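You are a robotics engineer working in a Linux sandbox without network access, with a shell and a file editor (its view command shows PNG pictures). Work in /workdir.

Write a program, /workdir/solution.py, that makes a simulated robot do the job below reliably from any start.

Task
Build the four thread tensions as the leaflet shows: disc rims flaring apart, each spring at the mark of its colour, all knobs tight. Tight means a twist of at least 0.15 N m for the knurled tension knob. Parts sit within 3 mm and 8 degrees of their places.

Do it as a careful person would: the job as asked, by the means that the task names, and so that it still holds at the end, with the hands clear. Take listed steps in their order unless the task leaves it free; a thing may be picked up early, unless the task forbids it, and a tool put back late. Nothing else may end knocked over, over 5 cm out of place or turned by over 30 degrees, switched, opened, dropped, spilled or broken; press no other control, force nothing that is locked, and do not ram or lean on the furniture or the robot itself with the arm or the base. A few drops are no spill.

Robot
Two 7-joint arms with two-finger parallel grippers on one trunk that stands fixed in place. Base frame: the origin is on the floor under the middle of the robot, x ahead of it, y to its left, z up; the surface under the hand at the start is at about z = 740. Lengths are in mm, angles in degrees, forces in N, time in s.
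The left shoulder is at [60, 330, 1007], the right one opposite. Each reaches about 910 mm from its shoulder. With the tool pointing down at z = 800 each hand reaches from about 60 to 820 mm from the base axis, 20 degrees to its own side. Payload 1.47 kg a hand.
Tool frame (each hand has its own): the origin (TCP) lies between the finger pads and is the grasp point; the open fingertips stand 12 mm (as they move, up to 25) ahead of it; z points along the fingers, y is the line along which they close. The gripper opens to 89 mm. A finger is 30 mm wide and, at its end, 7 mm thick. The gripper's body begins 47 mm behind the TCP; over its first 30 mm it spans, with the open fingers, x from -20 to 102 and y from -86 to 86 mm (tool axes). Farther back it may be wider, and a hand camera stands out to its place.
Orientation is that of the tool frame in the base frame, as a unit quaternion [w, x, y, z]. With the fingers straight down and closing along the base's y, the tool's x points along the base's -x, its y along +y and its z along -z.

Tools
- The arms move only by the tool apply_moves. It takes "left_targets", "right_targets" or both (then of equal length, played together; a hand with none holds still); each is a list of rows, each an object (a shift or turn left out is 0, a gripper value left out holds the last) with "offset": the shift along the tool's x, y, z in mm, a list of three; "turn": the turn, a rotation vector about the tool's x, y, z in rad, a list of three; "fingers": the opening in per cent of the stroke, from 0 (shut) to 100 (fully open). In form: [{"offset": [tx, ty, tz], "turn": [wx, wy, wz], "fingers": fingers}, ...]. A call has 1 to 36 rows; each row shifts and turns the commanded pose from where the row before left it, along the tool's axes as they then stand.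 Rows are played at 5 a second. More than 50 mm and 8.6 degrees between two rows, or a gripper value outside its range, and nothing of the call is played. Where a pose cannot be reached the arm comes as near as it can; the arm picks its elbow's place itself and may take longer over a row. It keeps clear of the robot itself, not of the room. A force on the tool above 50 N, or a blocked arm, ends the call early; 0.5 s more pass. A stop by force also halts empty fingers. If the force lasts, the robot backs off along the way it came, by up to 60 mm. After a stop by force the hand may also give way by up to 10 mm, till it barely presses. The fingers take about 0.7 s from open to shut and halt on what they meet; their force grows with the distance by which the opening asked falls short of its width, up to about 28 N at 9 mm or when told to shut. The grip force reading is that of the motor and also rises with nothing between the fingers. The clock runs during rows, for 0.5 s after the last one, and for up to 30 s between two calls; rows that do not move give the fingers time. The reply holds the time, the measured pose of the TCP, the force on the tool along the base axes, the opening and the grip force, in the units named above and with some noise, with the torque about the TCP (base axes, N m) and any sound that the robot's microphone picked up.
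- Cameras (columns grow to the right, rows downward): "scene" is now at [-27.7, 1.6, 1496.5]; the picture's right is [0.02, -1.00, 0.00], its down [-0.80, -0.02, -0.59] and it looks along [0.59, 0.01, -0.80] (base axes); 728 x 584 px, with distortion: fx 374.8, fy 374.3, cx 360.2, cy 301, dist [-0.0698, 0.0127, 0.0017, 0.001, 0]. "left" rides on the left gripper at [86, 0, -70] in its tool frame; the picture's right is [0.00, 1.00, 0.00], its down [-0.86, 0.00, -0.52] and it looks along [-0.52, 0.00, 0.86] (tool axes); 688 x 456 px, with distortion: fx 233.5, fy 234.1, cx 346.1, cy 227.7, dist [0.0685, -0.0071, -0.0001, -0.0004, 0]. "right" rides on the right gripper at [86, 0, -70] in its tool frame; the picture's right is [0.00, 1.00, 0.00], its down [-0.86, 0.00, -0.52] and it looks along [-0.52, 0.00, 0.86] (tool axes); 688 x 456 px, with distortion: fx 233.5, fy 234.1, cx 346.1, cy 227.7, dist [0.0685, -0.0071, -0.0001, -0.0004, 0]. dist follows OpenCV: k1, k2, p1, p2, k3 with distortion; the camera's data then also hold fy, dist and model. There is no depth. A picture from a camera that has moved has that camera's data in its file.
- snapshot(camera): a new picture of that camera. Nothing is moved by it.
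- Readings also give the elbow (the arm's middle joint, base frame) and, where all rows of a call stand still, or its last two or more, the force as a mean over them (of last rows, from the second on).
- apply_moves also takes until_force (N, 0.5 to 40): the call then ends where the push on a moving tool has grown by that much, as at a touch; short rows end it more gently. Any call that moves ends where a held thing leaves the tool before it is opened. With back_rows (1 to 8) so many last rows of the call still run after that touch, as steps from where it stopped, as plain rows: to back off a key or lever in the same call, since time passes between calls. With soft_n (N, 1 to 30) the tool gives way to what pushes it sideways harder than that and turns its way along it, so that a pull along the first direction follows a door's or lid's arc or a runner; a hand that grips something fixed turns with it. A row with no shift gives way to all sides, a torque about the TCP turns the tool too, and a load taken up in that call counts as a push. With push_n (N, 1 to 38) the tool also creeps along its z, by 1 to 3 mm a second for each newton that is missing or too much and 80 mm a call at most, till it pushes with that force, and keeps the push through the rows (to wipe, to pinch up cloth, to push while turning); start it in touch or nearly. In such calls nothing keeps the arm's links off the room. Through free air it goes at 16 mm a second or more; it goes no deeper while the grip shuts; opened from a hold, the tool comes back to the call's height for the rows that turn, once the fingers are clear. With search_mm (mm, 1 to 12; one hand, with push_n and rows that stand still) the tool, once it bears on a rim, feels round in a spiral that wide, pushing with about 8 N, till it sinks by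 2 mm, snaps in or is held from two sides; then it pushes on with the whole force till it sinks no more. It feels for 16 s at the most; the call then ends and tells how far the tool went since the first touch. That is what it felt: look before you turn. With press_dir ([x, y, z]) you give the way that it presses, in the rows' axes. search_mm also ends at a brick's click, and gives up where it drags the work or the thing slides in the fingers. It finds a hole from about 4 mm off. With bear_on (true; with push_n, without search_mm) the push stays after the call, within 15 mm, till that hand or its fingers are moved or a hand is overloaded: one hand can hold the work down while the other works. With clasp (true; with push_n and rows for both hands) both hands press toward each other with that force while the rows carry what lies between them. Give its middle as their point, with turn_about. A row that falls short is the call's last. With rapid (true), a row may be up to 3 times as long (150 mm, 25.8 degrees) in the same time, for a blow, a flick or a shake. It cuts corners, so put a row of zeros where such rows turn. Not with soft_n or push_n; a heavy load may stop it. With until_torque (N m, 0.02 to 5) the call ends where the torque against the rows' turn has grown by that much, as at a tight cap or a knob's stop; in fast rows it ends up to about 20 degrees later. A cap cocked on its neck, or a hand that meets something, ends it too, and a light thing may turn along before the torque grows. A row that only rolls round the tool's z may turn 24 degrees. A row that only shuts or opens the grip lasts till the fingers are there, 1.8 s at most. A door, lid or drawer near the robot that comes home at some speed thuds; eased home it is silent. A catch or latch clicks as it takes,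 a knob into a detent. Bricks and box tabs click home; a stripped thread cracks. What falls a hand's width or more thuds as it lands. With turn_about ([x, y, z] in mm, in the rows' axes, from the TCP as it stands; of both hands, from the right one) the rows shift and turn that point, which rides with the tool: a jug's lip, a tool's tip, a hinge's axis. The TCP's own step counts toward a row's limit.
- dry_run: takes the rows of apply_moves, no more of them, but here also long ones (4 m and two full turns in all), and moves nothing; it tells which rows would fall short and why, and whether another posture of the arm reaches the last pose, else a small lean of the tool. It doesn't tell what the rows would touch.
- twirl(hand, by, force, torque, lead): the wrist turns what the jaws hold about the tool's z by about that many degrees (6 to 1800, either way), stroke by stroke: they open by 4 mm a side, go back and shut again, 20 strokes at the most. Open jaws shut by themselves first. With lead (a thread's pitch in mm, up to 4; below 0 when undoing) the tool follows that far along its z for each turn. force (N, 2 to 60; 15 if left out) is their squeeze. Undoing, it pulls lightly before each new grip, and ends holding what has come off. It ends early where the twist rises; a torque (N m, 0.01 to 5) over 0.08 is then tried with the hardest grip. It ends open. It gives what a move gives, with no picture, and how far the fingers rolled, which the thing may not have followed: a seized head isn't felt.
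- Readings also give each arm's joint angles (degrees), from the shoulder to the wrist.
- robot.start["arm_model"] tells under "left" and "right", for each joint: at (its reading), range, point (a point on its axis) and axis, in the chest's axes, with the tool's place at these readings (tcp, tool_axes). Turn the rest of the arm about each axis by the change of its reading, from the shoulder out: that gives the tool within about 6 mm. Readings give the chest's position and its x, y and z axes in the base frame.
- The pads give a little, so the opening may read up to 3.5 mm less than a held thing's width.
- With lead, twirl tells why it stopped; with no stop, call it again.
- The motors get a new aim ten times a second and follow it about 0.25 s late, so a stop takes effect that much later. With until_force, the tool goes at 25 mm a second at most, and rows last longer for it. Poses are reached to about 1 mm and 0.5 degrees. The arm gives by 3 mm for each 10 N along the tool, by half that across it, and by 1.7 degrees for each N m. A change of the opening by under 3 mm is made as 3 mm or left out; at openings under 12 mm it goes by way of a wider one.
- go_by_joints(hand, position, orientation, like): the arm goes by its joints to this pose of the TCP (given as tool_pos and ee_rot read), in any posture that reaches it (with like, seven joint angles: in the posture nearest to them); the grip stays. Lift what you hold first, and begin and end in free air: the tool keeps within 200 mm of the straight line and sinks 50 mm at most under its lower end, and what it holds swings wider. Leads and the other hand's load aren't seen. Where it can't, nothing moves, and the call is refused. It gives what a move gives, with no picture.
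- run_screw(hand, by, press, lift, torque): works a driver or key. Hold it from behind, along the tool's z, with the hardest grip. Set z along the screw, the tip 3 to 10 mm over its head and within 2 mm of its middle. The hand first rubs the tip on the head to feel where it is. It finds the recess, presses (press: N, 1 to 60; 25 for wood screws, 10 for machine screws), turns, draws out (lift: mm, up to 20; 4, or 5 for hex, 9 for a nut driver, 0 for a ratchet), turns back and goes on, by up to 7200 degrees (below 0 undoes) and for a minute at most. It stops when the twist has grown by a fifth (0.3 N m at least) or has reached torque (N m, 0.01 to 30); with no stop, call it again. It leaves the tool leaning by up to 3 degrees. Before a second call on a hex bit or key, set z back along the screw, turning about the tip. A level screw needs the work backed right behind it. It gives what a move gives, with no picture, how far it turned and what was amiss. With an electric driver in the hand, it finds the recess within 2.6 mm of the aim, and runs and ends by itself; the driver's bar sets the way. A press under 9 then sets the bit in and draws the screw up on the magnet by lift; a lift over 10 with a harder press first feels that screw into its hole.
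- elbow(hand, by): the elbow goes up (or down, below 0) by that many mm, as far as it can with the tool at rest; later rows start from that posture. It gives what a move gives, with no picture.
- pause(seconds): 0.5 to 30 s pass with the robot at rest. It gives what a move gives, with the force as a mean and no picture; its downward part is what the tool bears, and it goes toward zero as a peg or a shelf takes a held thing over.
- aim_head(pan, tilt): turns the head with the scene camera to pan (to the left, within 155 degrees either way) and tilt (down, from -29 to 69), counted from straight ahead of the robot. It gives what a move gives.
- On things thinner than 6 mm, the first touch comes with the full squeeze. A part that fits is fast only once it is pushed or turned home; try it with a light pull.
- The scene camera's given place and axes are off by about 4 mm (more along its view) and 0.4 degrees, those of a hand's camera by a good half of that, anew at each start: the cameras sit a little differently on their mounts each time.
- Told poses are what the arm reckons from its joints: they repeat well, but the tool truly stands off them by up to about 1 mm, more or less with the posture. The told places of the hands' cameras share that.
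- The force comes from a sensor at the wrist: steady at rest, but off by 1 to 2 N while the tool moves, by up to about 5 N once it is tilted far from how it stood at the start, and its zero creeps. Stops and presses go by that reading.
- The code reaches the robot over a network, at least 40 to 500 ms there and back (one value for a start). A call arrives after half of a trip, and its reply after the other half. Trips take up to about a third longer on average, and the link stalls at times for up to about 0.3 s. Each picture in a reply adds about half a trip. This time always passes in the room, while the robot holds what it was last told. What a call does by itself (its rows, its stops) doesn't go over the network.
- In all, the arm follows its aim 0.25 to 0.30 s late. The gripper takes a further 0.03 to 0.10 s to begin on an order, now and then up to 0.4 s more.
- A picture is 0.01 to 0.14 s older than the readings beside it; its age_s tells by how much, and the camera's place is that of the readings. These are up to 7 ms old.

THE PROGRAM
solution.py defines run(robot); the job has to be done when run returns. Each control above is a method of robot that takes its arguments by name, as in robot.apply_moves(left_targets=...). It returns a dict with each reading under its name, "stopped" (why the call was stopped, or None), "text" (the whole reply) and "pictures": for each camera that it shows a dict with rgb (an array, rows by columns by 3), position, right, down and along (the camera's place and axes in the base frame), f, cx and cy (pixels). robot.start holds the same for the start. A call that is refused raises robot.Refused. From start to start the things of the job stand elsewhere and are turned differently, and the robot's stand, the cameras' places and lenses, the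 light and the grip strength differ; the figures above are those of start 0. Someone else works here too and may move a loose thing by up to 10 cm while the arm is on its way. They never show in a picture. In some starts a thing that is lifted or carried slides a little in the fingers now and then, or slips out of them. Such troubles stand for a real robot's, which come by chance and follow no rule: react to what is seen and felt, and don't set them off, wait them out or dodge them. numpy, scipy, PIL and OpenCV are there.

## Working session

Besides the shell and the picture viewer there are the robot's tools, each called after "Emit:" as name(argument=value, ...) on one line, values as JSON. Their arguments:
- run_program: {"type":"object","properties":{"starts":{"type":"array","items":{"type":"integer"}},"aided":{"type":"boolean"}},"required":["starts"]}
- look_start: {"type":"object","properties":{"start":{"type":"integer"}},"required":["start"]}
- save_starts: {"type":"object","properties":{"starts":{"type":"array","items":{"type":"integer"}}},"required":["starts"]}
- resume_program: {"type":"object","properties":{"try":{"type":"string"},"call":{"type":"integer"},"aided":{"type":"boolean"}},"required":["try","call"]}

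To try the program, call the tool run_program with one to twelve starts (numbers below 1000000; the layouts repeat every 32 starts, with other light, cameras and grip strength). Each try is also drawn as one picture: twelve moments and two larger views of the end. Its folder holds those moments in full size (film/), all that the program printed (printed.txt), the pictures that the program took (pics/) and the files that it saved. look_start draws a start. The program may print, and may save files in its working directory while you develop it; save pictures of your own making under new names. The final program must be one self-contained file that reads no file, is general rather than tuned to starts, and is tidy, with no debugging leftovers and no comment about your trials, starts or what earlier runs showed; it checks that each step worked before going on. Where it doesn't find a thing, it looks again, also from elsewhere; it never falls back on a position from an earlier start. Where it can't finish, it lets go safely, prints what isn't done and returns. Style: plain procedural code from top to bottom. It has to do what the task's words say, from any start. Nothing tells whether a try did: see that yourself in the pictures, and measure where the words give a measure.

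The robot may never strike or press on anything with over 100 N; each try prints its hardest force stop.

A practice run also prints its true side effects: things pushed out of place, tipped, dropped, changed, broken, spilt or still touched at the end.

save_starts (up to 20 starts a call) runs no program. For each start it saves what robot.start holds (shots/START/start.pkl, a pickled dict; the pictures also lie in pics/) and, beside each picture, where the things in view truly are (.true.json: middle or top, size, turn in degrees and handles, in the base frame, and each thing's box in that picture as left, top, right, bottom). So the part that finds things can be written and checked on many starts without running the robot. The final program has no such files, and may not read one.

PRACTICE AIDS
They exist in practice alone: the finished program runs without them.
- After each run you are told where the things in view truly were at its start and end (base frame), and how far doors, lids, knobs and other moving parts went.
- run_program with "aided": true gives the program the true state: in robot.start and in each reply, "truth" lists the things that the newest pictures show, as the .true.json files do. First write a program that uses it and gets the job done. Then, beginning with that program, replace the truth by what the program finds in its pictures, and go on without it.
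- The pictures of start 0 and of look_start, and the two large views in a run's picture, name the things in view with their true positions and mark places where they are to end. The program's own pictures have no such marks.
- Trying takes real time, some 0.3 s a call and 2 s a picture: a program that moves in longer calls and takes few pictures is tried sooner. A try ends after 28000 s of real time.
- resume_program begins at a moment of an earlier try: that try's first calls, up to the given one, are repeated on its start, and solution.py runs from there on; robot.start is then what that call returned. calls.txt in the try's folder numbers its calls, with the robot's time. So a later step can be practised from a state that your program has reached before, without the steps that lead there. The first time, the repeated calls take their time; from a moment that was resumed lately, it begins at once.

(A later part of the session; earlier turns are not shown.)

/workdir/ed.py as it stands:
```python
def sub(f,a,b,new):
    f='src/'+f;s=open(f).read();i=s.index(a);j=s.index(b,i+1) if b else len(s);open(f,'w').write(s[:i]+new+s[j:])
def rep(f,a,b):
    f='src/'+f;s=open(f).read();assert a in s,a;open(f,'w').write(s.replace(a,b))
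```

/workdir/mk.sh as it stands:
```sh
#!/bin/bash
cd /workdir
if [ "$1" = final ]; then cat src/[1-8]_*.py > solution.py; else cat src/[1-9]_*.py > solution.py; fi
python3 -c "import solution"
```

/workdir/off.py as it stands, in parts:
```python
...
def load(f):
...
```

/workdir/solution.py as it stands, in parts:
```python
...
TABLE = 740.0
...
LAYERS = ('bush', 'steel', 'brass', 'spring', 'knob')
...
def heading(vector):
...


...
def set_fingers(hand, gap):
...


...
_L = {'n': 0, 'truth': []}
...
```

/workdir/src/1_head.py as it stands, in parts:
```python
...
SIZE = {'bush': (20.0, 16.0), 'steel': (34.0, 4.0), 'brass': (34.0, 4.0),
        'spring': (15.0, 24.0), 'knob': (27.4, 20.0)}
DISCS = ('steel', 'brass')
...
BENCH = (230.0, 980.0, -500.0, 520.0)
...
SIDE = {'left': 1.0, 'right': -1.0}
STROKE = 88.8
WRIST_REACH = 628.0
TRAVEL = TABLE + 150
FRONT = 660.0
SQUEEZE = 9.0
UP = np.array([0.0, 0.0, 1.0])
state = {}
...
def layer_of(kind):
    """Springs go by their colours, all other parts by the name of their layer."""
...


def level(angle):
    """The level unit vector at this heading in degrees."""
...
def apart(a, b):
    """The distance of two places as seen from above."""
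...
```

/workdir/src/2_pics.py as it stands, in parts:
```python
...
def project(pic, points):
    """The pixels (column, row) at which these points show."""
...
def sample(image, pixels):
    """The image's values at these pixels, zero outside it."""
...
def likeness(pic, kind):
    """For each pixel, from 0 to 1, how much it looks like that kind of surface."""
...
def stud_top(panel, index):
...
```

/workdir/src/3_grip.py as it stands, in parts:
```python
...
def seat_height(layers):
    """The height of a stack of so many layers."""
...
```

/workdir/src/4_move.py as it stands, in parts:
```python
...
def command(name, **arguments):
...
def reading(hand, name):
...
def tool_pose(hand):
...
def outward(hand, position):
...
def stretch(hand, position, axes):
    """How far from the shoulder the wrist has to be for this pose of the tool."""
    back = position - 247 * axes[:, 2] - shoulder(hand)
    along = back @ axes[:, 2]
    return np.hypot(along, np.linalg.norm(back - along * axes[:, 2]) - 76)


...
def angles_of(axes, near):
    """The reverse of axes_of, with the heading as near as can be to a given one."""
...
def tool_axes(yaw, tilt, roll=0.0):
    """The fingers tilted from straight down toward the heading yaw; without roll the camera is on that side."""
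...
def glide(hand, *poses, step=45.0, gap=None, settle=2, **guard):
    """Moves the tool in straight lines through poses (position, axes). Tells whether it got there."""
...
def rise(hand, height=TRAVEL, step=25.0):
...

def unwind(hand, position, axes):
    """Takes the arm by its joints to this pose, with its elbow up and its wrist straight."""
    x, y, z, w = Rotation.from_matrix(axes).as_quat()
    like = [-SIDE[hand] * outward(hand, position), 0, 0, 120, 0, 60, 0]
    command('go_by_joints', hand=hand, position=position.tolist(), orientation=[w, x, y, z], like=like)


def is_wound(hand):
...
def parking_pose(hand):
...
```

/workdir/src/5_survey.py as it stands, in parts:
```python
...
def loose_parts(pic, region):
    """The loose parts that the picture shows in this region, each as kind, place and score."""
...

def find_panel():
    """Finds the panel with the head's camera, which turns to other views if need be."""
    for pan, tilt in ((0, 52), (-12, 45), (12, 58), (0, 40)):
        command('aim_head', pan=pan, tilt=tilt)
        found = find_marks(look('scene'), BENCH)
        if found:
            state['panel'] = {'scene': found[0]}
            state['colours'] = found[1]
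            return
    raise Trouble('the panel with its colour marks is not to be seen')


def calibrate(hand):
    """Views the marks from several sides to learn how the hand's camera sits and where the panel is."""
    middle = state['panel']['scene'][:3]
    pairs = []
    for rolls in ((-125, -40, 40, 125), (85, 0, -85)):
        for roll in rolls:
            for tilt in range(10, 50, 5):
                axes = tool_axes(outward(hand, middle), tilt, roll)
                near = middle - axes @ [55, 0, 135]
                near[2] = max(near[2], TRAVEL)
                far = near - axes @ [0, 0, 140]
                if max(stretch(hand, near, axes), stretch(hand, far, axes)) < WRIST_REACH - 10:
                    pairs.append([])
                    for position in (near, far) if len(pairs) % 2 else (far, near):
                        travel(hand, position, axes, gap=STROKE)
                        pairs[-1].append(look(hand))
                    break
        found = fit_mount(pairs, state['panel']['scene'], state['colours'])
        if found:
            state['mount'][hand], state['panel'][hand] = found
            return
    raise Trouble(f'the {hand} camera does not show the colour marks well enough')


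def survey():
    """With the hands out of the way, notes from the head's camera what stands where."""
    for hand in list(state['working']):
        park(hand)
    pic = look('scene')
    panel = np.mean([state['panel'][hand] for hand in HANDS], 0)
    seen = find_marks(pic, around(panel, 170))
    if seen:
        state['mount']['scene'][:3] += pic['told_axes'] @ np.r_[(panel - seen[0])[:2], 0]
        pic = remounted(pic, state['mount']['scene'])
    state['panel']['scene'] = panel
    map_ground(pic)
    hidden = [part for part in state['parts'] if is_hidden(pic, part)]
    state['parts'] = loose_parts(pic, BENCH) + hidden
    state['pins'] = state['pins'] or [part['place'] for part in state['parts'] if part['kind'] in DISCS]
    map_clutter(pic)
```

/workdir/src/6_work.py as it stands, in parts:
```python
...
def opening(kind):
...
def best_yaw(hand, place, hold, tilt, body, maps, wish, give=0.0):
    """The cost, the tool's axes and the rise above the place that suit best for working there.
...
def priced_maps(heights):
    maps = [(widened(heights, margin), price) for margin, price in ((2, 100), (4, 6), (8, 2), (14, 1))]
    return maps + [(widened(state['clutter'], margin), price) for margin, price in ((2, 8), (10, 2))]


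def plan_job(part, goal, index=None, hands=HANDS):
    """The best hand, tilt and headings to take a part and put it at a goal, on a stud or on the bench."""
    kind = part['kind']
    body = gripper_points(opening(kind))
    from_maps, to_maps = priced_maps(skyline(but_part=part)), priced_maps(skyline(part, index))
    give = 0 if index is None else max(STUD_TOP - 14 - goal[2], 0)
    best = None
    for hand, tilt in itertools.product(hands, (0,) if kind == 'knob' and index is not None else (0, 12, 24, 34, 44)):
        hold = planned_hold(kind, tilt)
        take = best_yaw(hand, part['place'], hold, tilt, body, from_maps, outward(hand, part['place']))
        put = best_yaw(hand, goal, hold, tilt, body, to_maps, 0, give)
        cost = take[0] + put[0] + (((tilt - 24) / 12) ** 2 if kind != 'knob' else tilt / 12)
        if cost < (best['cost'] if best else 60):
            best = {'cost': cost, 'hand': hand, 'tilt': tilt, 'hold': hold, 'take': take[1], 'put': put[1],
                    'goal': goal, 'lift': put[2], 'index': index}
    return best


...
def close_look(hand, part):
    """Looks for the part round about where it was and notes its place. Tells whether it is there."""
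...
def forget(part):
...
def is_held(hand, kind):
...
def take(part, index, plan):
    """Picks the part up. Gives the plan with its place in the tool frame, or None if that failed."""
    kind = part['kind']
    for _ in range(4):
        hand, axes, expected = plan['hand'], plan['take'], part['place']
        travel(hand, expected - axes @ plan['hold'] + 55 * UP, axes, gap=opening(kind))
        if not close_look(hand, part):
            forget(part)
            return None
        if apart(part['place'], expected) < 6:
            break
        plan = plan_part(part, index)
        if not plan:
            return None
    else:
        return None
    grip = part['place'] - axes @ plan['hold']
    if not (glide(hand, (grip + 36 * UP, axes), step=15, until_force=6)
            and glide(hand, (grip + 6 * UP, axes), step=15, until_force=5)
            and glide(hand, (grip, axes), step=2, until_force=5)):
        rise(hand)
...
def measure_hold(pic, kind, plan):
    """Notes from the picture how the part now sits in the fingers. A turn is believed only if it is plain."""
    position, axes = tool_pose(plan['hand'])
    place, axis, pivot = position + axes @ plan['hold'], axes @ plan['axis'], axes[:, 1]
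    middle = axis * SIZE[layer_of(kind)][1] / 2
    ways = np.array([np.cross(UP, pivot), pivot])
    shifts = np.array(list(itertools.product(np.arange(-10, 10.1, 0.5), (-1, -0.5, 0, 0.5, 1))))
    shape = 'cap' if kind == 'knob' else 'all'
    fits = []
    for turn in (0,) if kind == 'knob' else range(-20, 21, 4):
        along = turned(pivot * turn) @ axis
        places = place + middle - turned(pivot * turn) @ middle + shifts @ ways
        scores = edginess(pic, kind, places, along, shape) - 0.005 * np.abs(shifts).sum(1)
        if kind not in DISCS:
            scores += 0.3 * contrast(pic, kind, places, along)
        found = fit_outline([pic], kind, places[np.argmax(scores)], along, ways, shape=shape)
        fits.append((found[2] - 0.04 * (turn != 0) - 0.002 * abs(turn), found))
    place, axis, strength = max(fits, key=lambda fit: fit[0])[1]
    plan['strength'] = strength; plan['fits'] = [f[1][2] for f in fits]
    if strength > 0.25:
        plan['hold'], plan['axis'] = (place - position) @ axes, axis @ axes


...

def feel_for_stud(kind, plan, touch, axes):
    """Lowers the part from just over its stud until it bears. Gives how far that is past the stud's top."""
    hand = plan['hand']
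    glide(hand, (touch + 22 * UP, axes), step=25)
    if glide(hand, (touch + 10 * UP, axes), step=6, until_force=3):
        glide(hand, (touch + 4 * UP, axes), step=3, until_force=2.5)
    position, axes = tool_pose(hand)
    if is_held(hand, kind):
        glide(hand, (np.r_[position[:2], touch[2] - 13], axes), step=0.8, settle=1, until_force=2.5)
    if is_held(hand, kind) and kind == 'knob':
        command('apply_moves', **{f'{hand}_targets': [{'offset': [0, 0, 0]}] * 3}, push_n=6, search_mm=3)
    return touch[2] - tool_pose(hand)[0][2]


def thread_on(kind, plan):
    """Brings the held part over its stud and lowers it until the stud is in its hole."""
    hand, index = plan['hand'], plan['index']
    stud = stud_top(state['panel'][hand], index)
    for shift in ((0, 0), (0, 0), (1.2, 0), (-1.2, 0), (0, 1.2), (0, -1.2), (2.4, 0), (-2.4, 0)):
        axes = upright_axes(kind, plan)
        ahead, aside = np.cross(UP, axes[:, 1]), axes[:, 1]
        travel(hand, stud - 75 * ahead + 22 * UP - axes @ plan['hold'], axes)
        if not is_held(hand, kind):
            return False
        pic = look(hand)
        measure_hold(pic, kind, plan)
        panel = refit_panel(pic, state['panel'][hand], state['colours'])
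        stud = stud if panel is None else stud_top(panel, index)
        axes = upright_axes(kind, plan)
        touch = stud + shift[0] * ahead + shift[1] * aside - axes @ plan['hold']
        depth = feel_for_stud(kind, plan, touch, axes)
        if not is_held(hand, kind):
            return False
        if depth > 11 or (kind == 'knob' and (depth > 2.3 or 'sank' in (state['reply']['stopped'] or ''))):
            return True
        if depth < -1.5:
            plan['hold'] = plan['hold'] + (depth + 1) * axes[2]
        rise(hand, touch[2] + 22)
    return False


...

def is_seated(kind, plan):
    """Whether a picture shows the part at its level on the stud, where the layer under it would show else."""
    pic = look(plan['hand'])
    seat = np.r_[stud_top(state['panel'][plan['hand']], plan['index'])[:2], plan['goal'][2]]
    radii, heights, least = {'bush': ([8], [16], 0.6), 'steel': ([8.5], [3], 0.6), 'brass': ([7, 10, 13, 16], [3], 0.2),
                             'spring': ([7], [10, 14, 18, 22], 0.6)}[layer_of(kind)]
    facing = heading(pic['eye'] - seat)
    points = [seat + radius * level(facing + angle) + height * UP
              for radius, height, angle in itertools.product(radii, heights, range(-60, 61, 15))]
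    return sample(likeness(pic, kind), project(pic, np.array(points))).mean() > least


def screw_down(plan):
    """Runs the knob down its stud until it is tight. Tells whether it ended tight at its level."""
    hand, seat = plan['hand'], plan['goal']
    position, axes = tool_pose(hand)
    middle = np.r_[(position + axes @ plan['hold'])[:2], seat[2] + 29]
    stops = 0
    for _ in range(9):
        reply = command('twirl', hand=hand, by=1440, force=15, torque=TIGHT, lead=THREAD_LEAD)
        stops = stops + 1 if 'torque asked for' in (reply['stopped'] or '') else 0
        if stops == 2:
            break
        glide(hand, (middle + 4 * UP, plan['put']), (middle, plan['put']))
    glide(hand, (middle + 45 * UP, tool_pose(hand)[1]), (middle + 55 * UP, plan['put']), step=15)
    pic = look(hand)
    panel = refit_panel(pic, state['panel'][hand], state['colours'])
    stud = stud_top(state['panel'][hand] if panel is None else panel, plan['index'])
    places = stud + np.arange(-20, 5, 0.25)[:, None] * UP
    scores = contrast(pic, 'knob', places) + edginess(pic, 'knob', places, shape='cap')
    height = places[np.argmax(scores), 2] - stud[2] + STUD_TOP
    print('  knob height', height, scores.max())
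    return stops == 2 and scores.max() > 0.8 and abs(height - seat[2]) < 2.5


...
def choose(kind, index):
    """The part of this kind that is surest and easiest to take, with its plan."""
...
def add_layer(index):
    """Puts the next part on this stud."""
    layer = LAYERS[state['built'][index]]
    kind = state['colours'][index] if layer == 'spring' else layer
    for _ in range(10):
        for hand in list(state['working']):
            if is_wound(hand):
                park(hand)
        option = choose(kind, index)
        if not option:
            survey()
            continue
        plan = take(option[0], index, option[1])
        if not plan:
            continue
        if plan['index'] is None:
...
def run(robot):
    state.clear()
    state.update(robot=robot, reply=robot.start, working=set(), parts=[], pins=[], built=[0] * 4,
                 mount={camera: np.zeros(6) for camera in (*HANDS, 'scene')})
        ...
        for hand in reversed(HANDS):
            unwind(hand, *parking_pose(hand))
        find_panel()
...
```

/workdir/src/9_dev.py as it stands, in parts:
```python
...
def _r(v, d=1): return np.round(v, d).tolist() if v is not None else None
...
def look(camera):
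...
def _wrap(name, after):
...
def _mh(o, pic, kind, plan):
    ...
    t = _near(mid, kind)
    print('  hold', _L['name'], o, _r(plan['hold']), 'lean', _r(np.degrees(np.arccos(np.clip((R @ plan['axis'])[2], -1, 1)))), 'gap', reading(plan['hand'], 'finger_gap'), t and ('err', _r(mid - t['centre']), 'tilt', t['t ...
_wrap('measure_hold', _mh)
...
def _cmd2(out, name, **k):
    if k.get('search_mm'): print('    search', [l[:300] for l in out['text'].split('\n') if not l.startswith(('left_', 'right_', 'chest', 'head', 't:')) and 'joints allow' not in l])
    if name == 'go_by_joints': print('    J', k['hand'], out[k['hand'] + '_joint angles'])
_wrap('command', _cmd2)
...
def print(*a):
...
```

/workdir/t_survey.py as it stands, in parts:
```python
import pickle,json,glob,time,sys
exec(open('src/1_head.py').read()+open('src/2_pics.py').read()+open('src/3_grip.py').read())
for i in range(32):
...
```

```bash
cd /workdir && python3 - <<'E'
exec(open('ed.py').read())
rep('6_work.py',"    plan['strength'] = strength; plan['fits'] = [f[1][2] for f in fits]\n","")
sub('4_move.py','def unwind',None,'''def lower(hand, height, force, step=0.8):
    """Lowers the tool to that height or until it bears; a stop counts only if it gets no further."""
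    for _ in range(8):
        position, axes = tool_pose(hand)
        if glide(hand, (np.r_[position[:2], height], axes), step=step, settle=1, until_force=force):
            return True
        if position[2] - tool_pose(hand)[0][2] < 0.8:
            break
    return False


def is_at(hand, goal, goal_axes, within):
    position, axes = tool_pose(hand)
    return np.linalg.norm(position - goal) < within and np.trace(axes.T @ goal_axes) > 2.998


def in_the_open(position):
    """The nearest place that is high over the work and well in front of the leaflets."""
    return np.array([min(position[0], FRONT), position[1], max(position[2], TRAVEL + 25)])


def swing(hand, goal, axes):
    """Takes the arm by its joints to this pose, which brings its elbow up and unwinds its wrist."""
    x, y, z, w = Rotation.from_matrix(axes).as_quat()
    out = outward(hand, goal - WRIST_BACK * axes[:, 2])
    like = [-SIDE[hand] * out, 0, 0, 120, 0, 45, SIDE[hand] * (angles_of(axes, out)[2] - out)]
    try:
        command('go_by_joints', hand=hand, position=goal.tolist(), orientation=[w, x, y, z], like=like)
    except state['robot'].Refused:
        return False
    return is_at(hand, goal, axes, 10)


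def cross_over(hand, goal, goal_axes, gap=None):
    """Goes to a pose at travelling height or above, keeping in front of the leaflets. Tells whether it arrived."""
    rise(hand)
    position, axes = tool_pose(hand)
    wound = abs(reading(hand, 'joint angles')[2]) > 60
    if wound or apart(position, goal) > 100 or np.trace(axes.T @ goal_axes) < 2.7:
        glide(hand, (in_the_open(position), axes))
        if not swing(hand, in_the_open(goal), goal_axes):
            glide(hand, (np.r_[in_the_open(goal)[:2], goal[2]], goal_axes))
    glide(hand, (goal, goal_axes), gap=gap)
    if apart(tool_pose(hand)[0], goal) > 3:
        glide(hand, (goal + 4 * UP, goal_axes), (goal, goal_axes))
    return is_at(hand, goal, goal_axes, 6)


def travel(hand, goal, goal_axes, gap=None):
    """Takes the tool up, over and down to a pose, with the other hand out of the way. Tells whether it arrived."""
    for other in state['working'] - {hand}:
        park(other)
    state['working'] = {hand}
    above = np.r_[goal[:2], max(goal[2], TRAVEL)]
    if not cross_over(hand, above, goal_axes, gap):
        clear = np.array([430.0, 100.0 * SIDE[hand], 1000.0])
        cross_over(hand, clear, tool_axes(outward(hand, clear), 0))
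        if not cross_over(hand, above, goal_axes, gap):
            return False
    return goal[2] >= TRAVEL or glide(hand, (goal, goal_axes), step=20, until_force=8)


def park(hand):
    cross_over(hand, np.array([400.0, 480.0 * SIDE[hand], 990.0]), tool_axes(0, 0))
    state['working'] -= {hand}
''')
rep('4_move.py','position - 247 * axes','position - WRIST_BACK * axes')
rep('1_head.py','WRIST_REACH = 628.0','WRIST_BACK = 247.0\nWRIST_REACH = 628.0')
rep('1_head.py','FRONT = 660.0','FRONT = 620.0')
rep('6_work.py',"""        for hand in list(state['working']):
            if is_wound(hand):
                park(hand)
""","")
rep('6_work.py',"unwind(hand, *parking_pose(hand))","park(hand)")
rep('5_survey.py',"""                        travel(hand, position, axes, gap=STROKE)
                        pairs[-1].append(look(hand))
""","""                        travel(hand, position, axes, gap=STROKE)
                        pairs[-1].append(look(hand))
""")
rep('6_work.py',"""        take = best_yaw(hand, part['place'], hold, tilt, body, from_maps, outward(hand, part['place']))
""","""        take = best_yaw(hand, part['place'], hold, tilt, body, from_maps, outward(hand, part['place']), spare)
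        hold = hold - take[2] * tool_axes(0, tilt)[2]
""")
rep('6_work.py',"""    best = None
    for hand, tilt in""","""    spare = 0 if kind in DISCS else SIZE[layer_of(kind)][1] / 2 - 2 - 4 * (kind == 'knob')
    best = None
    for hand, tilt in""")
rep('6_work.py',"((2, 100), (4, 6), (8, 2), (14, 1))","((2, 25), (4, 6), (8, 2), (14, 1), (0, 100))")
sub('6_work.py','def feel_for_stud','def thread_on','''def feel_for_stud(kind, plan, touch, axes):
    """Lowers the part from just over its stud until it bears. Gives how far that is past the stud's top."""
    hand = plan['hand']
    glide(hand, (touch + 22 * UP, axes), step=25)
    if glide(hand, (touch + 10 * UP, axes), step=6, until_force=3):
        glide(hand, (touch + 4 * UP, axes), step=3, until_force=3)
    if not is_held(hand, kind) or apart(tool_pose(hand)[0], touch) > 2:
        return 0.0
    lower(hand, touch[2] - 13, 2.5)
    if is_held(hand, kind) and kind == 'knob':
        command('apply_moves', **{f'{hand}_targets': [{'offset': [0, 0, 0]}] * 3}, push_n=6, search_mm=3)
    return touch[2] - tool_pose(hand)[0][2]


''')
rep('6_work.py',"    print('  knob height', height, scores.max())\n","    print('  knob height', height, scores.max())\n")
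rep('6_work.py',"abs(height - seat[2]) < 2.5","-5 < height - seat[2] < 2.5")
rep('6_work.py',"""    for _ in range(4):
        hand, axes, expected = plan['hand'], plan['take'], part['place']
        travel(hand, expected - axes @ plan['hold'] + 55 * UP, axes, gap=opening(kind))
        if not close_look(hand, part):
            forget(part)
            return None
        if apart(part['place'], expected) < 6:
""","""    for _ in range(4):
        hand, axes, expected, sure = plan['hand'], plan['take'], part['place'], part['score'] > 0.7
        if not travel(hand, expected - axes @ plan['hold'] + (55 if sure else 95) * UP, axes, gap=opening(kind)):
            return None
        if not close_look(hand, part):
            forget(part)
            state['refuted'].append(part)
            return None
        if sure and apart(part['place'], expected) < 6:
""")
rep('6_work.py',"parts=[], pins=[]","parts=[], refuted=[], pins=[]")
rep('5_survey.py',"""    state['parts'] = loose_parts(pic, BENCH) + hidden
""","""    state['parts'] = hidden + [part for part in loose_parts(pic, BENCH)
                               if not any(is_same(part, other) for other in state['refuted'])]
""")
rep('5_survey.py',"def find_panel","""def is_same(part, other):
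    return part['kind'] == other['kind'] and apart(part['place'], other['place']) < 10


def find_panel""")
s=open('src/9_dev.py').read()
s=s.replace("print('    J', k['hand'], out[k['hand'] + '_joint angles'])","_L.get('J') and print('    J', k['hand'], _r(out[k['hand'] + '_joint angles'], 0))")
s+="_wrap('swing', lambda o, h, g, R: o or print('    SWING refused', h, _r(g, 0), _r(angles_of(R, 0), 0), _r(stretch(h, g, R), 0), _r(reading(h, 'joint angles'), 0)))\n"
s=s.replace("'gap', reading(plan['hand'], 'finger_gap'), t and","'J', _r(reading(plan['hand'], 'joint angles')[:3], 0), t and")
open('src/9_dev.py','w').write(s)
E
cat > t8.py <<'E'
exec(open('off.py').read())
R={}
for f in sorted(glob.glob('runs/01[23]_start*/p*is_seated_[sb][tr]*.png')):
    d=load(f);pic=d['pic'];loc=d['loc'];kind=loc['kind'];plan=loc['plan']
    st=stud_top(state['panel'][plan['hand']],plan['index']);seat=np.r_[st[:2],seat_height(2)]
    pts=np.array([[seat+r*level(a)+3.5*UP for r in np.arange(12,17.1,0.5)] for a in range(0,360,15)])
    R.setdefault(kind,[]).append(sample(likeness(pic,'brass'),project(pic,pts)).max(1).mean())
for k,v in R.items(): print(k,np.sort(v).round(2))
E
python3 t8.py
```

```text
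steel [0.   0.01 0.01 0.01 0.01 0.01 0.01 0.02 0.02 0.02 0.02 0.03 0.03 0.03
 0.03 0.03 0.03 0.04 0.04 0.04 0.04 0.04 0.04 0.04 0.04 0.05 0.05 0.05
 0.05 0.05 0.05 0.05 0.06 0.06 0.06 0.06 0.07 0.07 0.07 0.07 0.08 0.08
 0.08 0.09 0.1  0.1  0.1  0.12 0.12 0.14]
brass [0.   0.91 0.96 0.97 0.98 0.99 0.99 0.99 0.99 0.99 1.   1.   1.   1.
 1.   1.   1.   1.   1.   1.   1.   1.   1.   1.   1.   1.   1.   1.
 1.   1.   1.   1.   1.   1.   1.   1.   1.   1.   1.   1.   1.   1.
 1.   1.   1.   1.   1.  ]
```

```bash
cd /workdir && python3 - <<'E'
exec(open('ed.py').read())
sub('6_work.py','def is_seated','def screw_down','''def is_seated(kind, plan):
    """Whether a picture shows the part at its level on the stud, where else the layer under it would show."""
    pic = look(plan['hand'])
    seat = np.r_[stud_top(state['panel'][plan['hand']], plan['index'])[:2], plan['goal'][2]]
    radii, height = {'bush': ([8], 16), 'steel': ([8.5], 3), 'brass': (np.arange(12, 17.1, 0.5), 3.5),
                     'spring': ([6, 7], 16)}[layer_of(kind)]
    facing = heading(pic['eye'] - seat)
    points = [[seat + radius * level(facing + angle) + height * UP for radius in radii] for angle in range(-60, 61, 15)]
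    return sample(likeness(pic, kind), project(pic, np.array(points))).max(1).mean() > 0.55


''')
E
./mk.sh && cp solution.py sol_base.py && cat >> solution.py <<'E'

def add_layer(index):
    rng = _L.setdefault('rng', np.random.default_rng(int(abs(state['panel']['left'][1]) * 1000)))
    layer = LAYERS[_L.setdefault('b', [0] * 4)[index]]
    _L['b'][index] += 1
    kind = state['colours'][index] if layer == 'spring' else layer
    for _ in range(5):
        option = choose(kind, index)
        plan = option and take(option[0], index, option[1])
        if plan: break
    if not plan: return
    hand = plan['hand']; p, R = tool_pose(hand)
    f = 0 if rng.random() < .5 else rng.random() * .9
    q = p + f * np.r_[(plan['goal'] - R @ plan['hold'] - p)[:2], 0]
    if f == 0: q[2] -= rng.uniform(0, 70)
    glide(hand, (q, R))
    at = q + R @ plan['hold']
    set_fingers(hand, SIZE[layer][0] + 6)
    command('pause', seconds=2)
    for roll in (0, 70, -70):
        axes = tool_axes(outward(hand, at), 10, roll)
        aim = np.r_[min(at[0], 700), at[1], TABLE] - axes @ [20, 0, 175]
        travel(hand, aim, axes, gap=STROKE)
        part = {'kind': kind, 'place': at}
        look(hand)
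        if roll == 0:
            known = [o['place'] for o in state['parts']] + _L.setdefault('dropped', [])
            T = [t for t in _L['truth'] if layer in t['name'] and t['name'].startswith(('spacer', layer, 'tension', 'knurl')) and all(apart(t['centre'], k) > 7 for k in known)]
            t = min(T, key=lambda t: apart(t['centre'], at), default=None)
            if t: _L['dropped'].append(np.array(t['centre']))
            print('DROP', _L['name'], kind, _r(f, 2), _r(at, 0), t and (t['centre'], 'd', _r(apart(t['centre'], at), 0), 'tilt', t['tilt']))
E
```

```text
(no output)
```

Emit:
run_program(starts=[0,1,2,3], aided=true)

```text
start 0: the program ran to its end; ended at 1100 s after 600 calls; force stops 0; side effects: tension knob0 on the floor; picture: runs/014_start0/film.png
truly, at the start (base frame, mm): spacer bush middle [697.0, 283.0, 748.0], turned 50.0 degrees; steel tension disc middle [667.0, 137.0, 778.0], turned -94.0 degrees; brass tension disc middle [730.0, 132.0, 778.0], turned -94.0 degrees; tension spring middle [648.0, 280.0, 752.0], turned -108.0 degrees; spacer bush middle [512.0, 262.0, 748.0], turned -172.0 degrees; steel tension disc middle [662.0, 73.0, 778.0], turned -94.0 degrees; brass tension disc middle [726.0, 69.0, 778.0], turned -94.0 degrees; tension spring middle [656.0, 221.0, 752.0], turned 151.0 degrees; spacer bush middle [473.0, 332.0, 748.0], turned -17.0 degrees; steel tension disc middle [657.0, 9.0, 778.0], turned -94.0 degrees; brass tension disc middle [721.0, 5.0, 778.0], turned -94.0 degrees; tension spring middle [629.0, 358.0, 752.0], turned 121.0 degrees; spacer bush middle [454.0, 138.0, 748.0], turned -104.0 degrees; steel tension disc middle [653.0, -54.0, 778.0], turned -94.0 degrees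; brass tension disc middle [716.0, -59.0, 778.0], turned -94.0 degrees; tension spring middle [560.0, 230.0, 752.0], turned 90.0 degrees
truly, at the end (base frame, mm): spacer bush middle [673.0, 251.0, 748.0], turned 59.0 degrees; steel tension disc middle [667.0, 137.0, 778.0], turned -90.0 degrees; brass tension disc middle [739.0, 172.0, 749.0], turned 63.0 degrees; tension spring middle [550.0, 215.0, 752.0], turned -179.0 degrees; spacer bush middle [316.0, 103.0, 750.0], turned -64.0 degrees; steel tension disc middle [662.0, 74.0, 778.0], turned -98.0 degrees; brass tension disc middle [590.0, 10.0, 747.0], turned -83.0 degrees; tension spring middle [560.0, 102.0, 770.0], turned 164.0 degrees; spacer bush middle [475.0, 329.0, 748.0], turned -29.0 degrees; steel tension disc middle [657.0, 9.0, 778.0], turned -93.0 degrees; brass tension disc middle [721.0, 5.0, 778.0], turned -103.0 degrees; tension spring middle [706.0, 218.0, 752.0], turned -57.0 degrees; spacer bush middle [474.0, 152.0, 750.0], turned -50.0 degrees; steel tension disc middle [653.0, -55.0, 778.0], turned -108.0 degrees; brass tension disc middle [567.0, 55.0, 760.0], turned -101.0 degrees; tension spring middle [560.0, 230.0, 752.0], turned 91.0 degrees
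All four tensions are built.

start 1: the program ran to its end; ended at 938 s after 588 calls; force stops 0; side effects: none; picture: runs/014_start1/film.png
truly, at the start (base frame, mm): spacer bush middle [517.0, 35.0, 748.0], turned 37.0 degrees; steel tension disc middle [698.0, 70.0, 778.0], turned -94.0 degrees; brass tension disc middle [762.0, 65.0, 778.0], turned -94.0 degrees; tension spring middle [793.0, 239.0, 752.0], turned 97.0 degrees; spacer bush middle [764.0, 165.0, 748.0], turned 160.0 degrees; steel tension disc middle [693.0, 6.0, 778.0], turned -94.0 degrees; brass tension disc middle [757.0, 1.0, 778.0], turned -94.0 degrees; tension spring middle [544.0, 181.0, 752.0], turned -132.0 degrees; spacer bush middle [702.0, 241.0, 748.0], turned 3.0 degrees; steel tension disc middle [688.0, -58.0, 778.0], turned -94.0 degrees; brass tension disc middle [752.0, -63.0, 778.0], turned -94.0 degrees; tension spring middle [626.0, 206.0, 752.0], turned -65.0 degrees; spacer bush middle [452.0, 27.0, 748.0], turned -125.0 degrees; steel tension disc middle [683.0, -122.0, 778.0], turned -94.0 degrees; brass tension disc middle [747.0, -127.0, 778.0], turned -94.0 degrees; tension spring middle [746.0, 230.0, 752.0], turned -11.0 degrees
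truly, at the end (base frame, mm): spacer bush middle [519.0, 48.0, 748.0], turned 31.0 degrees; steel tension disc middle [655.0, 94.0, 742.0], turned -123.0 degrees; brass tension disc middle [725.0, 84.0, 752.0], turned -49.0 degrees; tension spring middle [783.0, 228.0, 752.0], turned 83.0 degrees; spacer bush middle [711.0, 37.0, 760.0], turned -84.0 degrees; brass tension disc middle [656.0, -83.0, 752.0], turned -112.0 degrees; tension spring middle [505.0, 81.0, 748.0], turned 155.0 degrees; spacer bush middle [513.0, 343.0, 748.0], turned -151.0 degrees; steel tension disc middle [662.0, -42.0, 752.0], turned -123.0 degrees; brass tension disc middle [643.0, -80.0, 754.0], turned -52.0 degrees; tension spring middle [735.0, 221.0, 747.0], turned 64.0 degrees; spacer bush middle [495.0, 5.0, 748.0], turned -121.0 degrees; steel tension disc middle [683.0, -122.0, 778.0], turned -95.0 degrees; brass tension disc middle [642.0, -34.0, 746.0], turned 55.0 degrees; tension spring middle [746.0, 232.0, 752.0], turned -11.0 degrees; knurled tension knob middle [500.0, -43.0, 750.0], turned 40.0 degrees
All four tensions are built.

start 2: the program ran to its end; ended at 946 s after 592 calls; force stops 0; side effects: none; picture: runs/014_start2/film.png
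truly, at the start (base frame, mm): spacer bush middle [337.0, 14.0, 748.0], turned -178.0 degrees; steel tension disc middle [632.0, -83.0, 778.0], turned -91.0 degrees; brass tension disc middle [696.0, -84.0, 778.0], turned -91.0 degrees; tension spring middle [695.0, 82.0, 752.0], turned 167.0 degrees; spacer bush middle [648.0, 189.0, 748.0], turned 54.0 degrees; steel tension disc middle [632.0, -147.0, 778.0], turned -91.0 degrees; brass tension disc middle [696.0, -148.0, 778.0], turned -91.0 degrees; tension spring middle [638.0, 120.0, 752.0], turned -179.0 degrees; spacer bush middle [574.0, 259.0, 748.0], turned -69.0 degrees; steel tension disc middle [631.0, -211.0, 778.0], turned -91.0 degrees; brass tension disc middle [695.0, -212.0, 778.0], turned -91.0 degrees; tension spring middle [724.0, 314.0, 752.0], turned -90.0 degrees; spacer bush middle [442.0, -127.0, 748.0], turned 27.0 degrees; steel tension disc middle [630.0, -275.0, 778.0], turned -91.0 degrees; brass tension disc middle [694.0, -276.0, 778.0], turned -91.0 degrees; tension spring middle [590.0, 220.0, 752.0], turned 9.0 degrees
truly, at the end (base frame, mm): spacer bush middle [333.0, 11.0, 748.0], turned -170.0 degrees; steel tension disc middle [679.0, -10.0, 742.0], turned -95.0 degrees; brass tension disc middle [590.0, -5.0, 747.0], turned -157.0 degrees; tension spring middle [658.0, -19.0, 747.0], turned -178.0 degrees; spacer bush middle [668.0, 277.0, 748.0], turned 54.0 degrees; steel tension disc middle [590.0, -62.0, 747.0], turned -79.0 degrees; brass tension disc middle [601.0, -152.0, 749.0], turned -61.0 degrees; tension spring middle [652.0, 38.0, 748.0], turned 88.0 degrees; spacer bush middle [573.0, 261.0, 750.0], turned -9.0 degrees; steel tension disc middle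 [630.0, -210.0, 778.0], turned -86.0 degrees; brass tension disc middle [695.0, -212.0, 778.0], turned -93.0 degrees; tension spring middle [667.0, 152.0, 748.0], turned -85.0 degrees; spacer bush middle [436.0, -130.0, 748.0], turned 31.0 degrees; steel tension disc middle [630.0, -275.0, 778.0], turned -101.0 degrees; brass tension disc middle [673.0, -241.0, 752.0], turned -101.0 degrees; tension spring middle [611.0, 322.0, 748.0], turned -12.0 degrees
All four tensions are built.

start 3: the program ran to its end; ended at 925 s after 606 calls; force stops 0; side effects: tension knob1 on the floor; picture: runs/014_start3/film.png
truly, at the start (base frame, mm): spacer bush middle [525.0, 182.0, 748.0], turned 88.0 degrees; steel tension disc middle [686.0, 37.0, 778.0], turned -88.0 degrees; brass tension disc middle [750.0, 40.0, 778.0], turned -88.0 degrees; tension spring middle [740.0, 105.0, 752.0], turned 99.0 degrees; spacer bush middle [512.0, -150.0, 748.0], turned 110.0 degrees; steel tension disc middle [689.0, -27.0, 778.0], turned -88.0 degrees; brass tension disc middle [752.0, -24.0, 778.0], turned -88.0 degrees; tension spring middle [684.0, 103.0, 752.0], turned 2.0 degrees; spacer bush middle [569.0, 143.0, 748.0], turned -71.0 degrees; steel tension disc middle [691.0, -90.0, 778.0], turned -88.0 degrees; brass tension disc middle [755.0, -88.0, 778.0], turned -88.0 degrees; tension spring middle [745.0, 162.0, 752.0], turned 171.0 degrees; spacer bush middle [706.0, 192.0, 748.0], turned 10.0 degrees; steel tension disc middle [693.0, -154.0, 778.0], turned -88.0 degrees; brass tension disc middle [757.0, -152.0, 778.0], turned -88.0 degrees; tension spring middle [621.0, 159.0, 752.0], turned 87.0 degrees
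truly, at the end (base frame, mm): spacer bush middle [523.0, 65.0, 750.0], turned -160.0 degrees; steel tension disc middle [681.0, 2.0, 752.0], turned 66.0 degrees; brass tension disc middle [750.0, 40.0, 778.0], turned -85.0 degrees; tension spring middle [802.0, 155.0, 752.0], turned 163.0 degrees; spacer bush middle [528.0, -150.0, 748.0], turned 108.0 degrees; steel tension disc middle [654.0, -26.0, 748.0], turned -89.0 degrees; brass tension disc middle [752.0, -24.0, 778.0], turned -88.0 degrees; tension spring middle [616.0, 11.0, 770.0], turned -2.0 degrees; spacer bush middle [574.0, 48.0, 766.0], turned 19.0 degrees; steel tension disc middle [642.0, 46.0, 746.0], turned -12.0 degrees; brass tension disc middle [754.0, -88.0, 778.0], turned -83.0 degrees; tension spring middle [734.0, 81.0, 753.0], turned 168.0 degrees; spacer bush middle [709.0, 247.0, 748.0], turned -12.0 degrees; steel tension disc middle [692.0, -155.0, 778.0], turned -81.0 degrees; brass tension disc middle [713.0, -138.0, 752.0], turned -83.0 degrees; tension spring middle [650.0, 251.0, 748.0], turned 162.0 degrees
All four tensions are built.
```

```bash
cd /workdir && grep -h DROP runs/014_start*/log.txt | sed 's/_add_layer_[a-z]*//; s/\.0//g; s/[(),]//g' | tr -d "'" | sort -k3,3 -s | cut -c6-100; grep -h -e SWING -e '  off' runs/014_start*/log.txt | cut -c1-200; grep -h 'take True' runs/014_start*/log.txt | python3 -c "
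import sys,numpy as np
J=np.array([eval(l.split('True')[1])[2] for l in sys.stdin]);print(len(J),np.percentile(abs(J),[50,90,100],axis=0))"
```

```text
p087 blue 0 [590 220 792] [611 322 748] d 105 tilt 90
p089 blue 0 [620 160 821] [650 251 748] d 96 tilt 90
p028 brass 0 [731 130 820] [739 172 749] d 42 tilt 154
p066 brass 0.85 [567 55 876] [567 55 760] d 0 tilt 0
p070 brass 0 [722 5 811] [721 5 778] d 1 tilt 0
p074 brass 0.59 [616 -2 875] [590 10 747] d 29 tilt 163
p028 brass 07 [750 66 876] [725 84 752] d 31 tilt 180
p065 brass 0.51 [668 -49 876] [639 -33 747] d 33 tilt 25
p069 brass 0.55 [663 -47 876] [614 -79 760] d 59 tilt 180
p073 brass 0.71 [638 -69 877] [643 -80 754] d 12 tilt 7
p028 brass 0.57 [607 -14 875] [588 0 747] d 23 tilt 161
p065 brass 0.14 [673 -240 875] [673 -241 752] d 1 tilt 0
p069 brass 0 [696 -211 831] [695 -212 778] d 2 tilt 0
p073 brass 0.45 [625 -147 875] [601 -152 749] d 25 tilt 35
p030 brass 0 [750 40 857] [750 40 778] d 1 tilt 0
p069 brass 0 [753 -24 869] [752 -24 778] d 1 tilt 0
p073 brass 0.24 [716 -136 876] [713 -138 752] d 4 tilt 0
p077 brass 0 [756 -89 808] [754 -88 778] d 2 tilt 0
p020 bush 0.15 [674 259 859] [667 251 748] d 11 tilt 0
p042 bush 0 [454 136 820] [474 152 750] d 26 tilt 90
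p046 bush 0.72 [533 82 858] [316 103 750] d 218 tilt 90
p050 bush 0 [473 332 796] [475 329 748] d 4 tilt 0
p020 bush 0.65 [630 142 859] [513 343 748] d 232 tilt 0
p041 bush 0.43 [512 27 859] [498 7 748] d 25 tilt 0
p045 bush 0.59 [661 47 859] [711 37 760] d 50 tilt 90
p049 bush 0 [516 35 798] [519 48 748] d 14 tilt 0
p020 bush 0 [442 -127 819] [436 -130 748] d 7 tilt 0
p041 bush 0 [648 189 852] [668 277 748] d 90 tilt 0
p045 bush 0 [573 259 850] [573 261 750] d 2 tilt 90
p049 bush 0 [338 14 806] [333 11 748] d 6 tilt 0
p022 bush 0.52 [560 141 859] [523 65 750] d 84 tilt 90
p045 bush 0.5 [579 60 859] [574 48 766] d 13 tilt 180
p049 bush 0 [707 193 829] [709 247 748] d 55 tilt 180
p053 bush 0.19 [528 -149 859] [528 -150 748] d 1 tilt 0
p079 green 0.83 [560 99 857] [560 102 770] d 3 tilt 0
p077 green 06 [547 172 859] [505 81 748] d 100 tilt 90
p077 green 0.7 [569 19 859] [652 38 748] d 85 tilt 90
p081 green 0.73 [616 11 858] [616 11 770] d 0 tilt 0
p038 knob 0.23 [396 -121 828] None
p092 knob 0.55 [493 -41 859] None
p096 knob 0 [573 -208 828] None
p101 knob 0.49 [575 -92 860] None
p037 knob 0 [494 -136 798] None
p091 knob 0.76 [571 -36 858] None
p096 knob 0.14 [514 -36 858] None
p101 knob 0 [559 -202 859] None
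p037 knob 0 [303 -221 808] None
p092 knob 0.76 [494 -40 860] None
p097 knob 0.13 [462 -211 859] None
p102 knob 0 [546 -249 823] None
p041 knob 0 [409 -204 813] None
p093 knob 0.29 [606 -205 860] None
p097 knob 0 [491 -197 811] None
p102 knob 0 [674 -255 818] None
p083 red 0.19 [612 291 858] [706 218 752] d 119 tilt 180
p081 red 0.56 [606 72 857] [734 220 747] d 196 tilt 90
p082 red 0.76 [585 12 859] [667 152 748] d 163 tilt 90
p085 red 0 [745 163 827] [734 81 753] d 83 tilt 126
p024 steel 0 [663 72 816] [662 74 778] d 3 tilt 0
p054 steel 0 [653 -56 841] [653 -55 778] d 1 tilt 0
p058 steel 0 [658 8 813] [657 9 778] d 1 tilt 0
p062 steel 0 [667 136 837] [667 137 778] d 1 tilt 0
p024 steel 0.68 [624 83 876] [655 94 742] d 33 tilt 180
p053 steel 0 [685 -120 859] [683 -122 778] d 2 tilt 0
p057 steel 0 [689 -57 826] [688 -58 778] d 1 tilt 0
p061 steel 0.73 [618 -70 875] [644 -69 746] d 26 tilt 14
p024 steel 0.6 [577 -10 876] [679 -10 742] d 102 tilt 0
p053 steel 0.69 [568 -61 876] [590 -62 747] d 22 tilt 17
p057 steel 0 [629 -274 869] [630 -275 778] d 1 tilt 0
p061 steel 0 [630 -209 839] [630 -210 778] d 1 tilt 0
p026 steel 0.88 [603 23 875] [642 46 746] d 46 tilt 160
p057 steel 0.48 [641 -25 875] [654 -26 748] d 13 tilt 23
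p061 steel 0 [693 -155 827] [692 -155 778] d 1 tilt 0
p065 steel 0 [686 38 821] [681 2 752] d 37 tilt 180
p034 yellow 0.89 [543 153 858] [552 215 752] d 63 tilt 0
p032 yellow 05 [783 231 859] [783 228 752] d 3 tilt 0
p032 yellow 0.64 [595 55 858] [658 -19 747] d 97 tilt 90
p037 yellow 0 [740 107 837] [802 155 752] d 78 tilt 180
78 [[ 12.5  26.    4.5 104.    2.   29.5   2. ]
 [ 47.8  42.6  17.  136.3  15.   54.6  10. ]
 [ 67.   50.   20.  146.   27.   65.   55. ]]
```

```bash
cd /workdir && ./mk.sh
```

```text
(no output)
```

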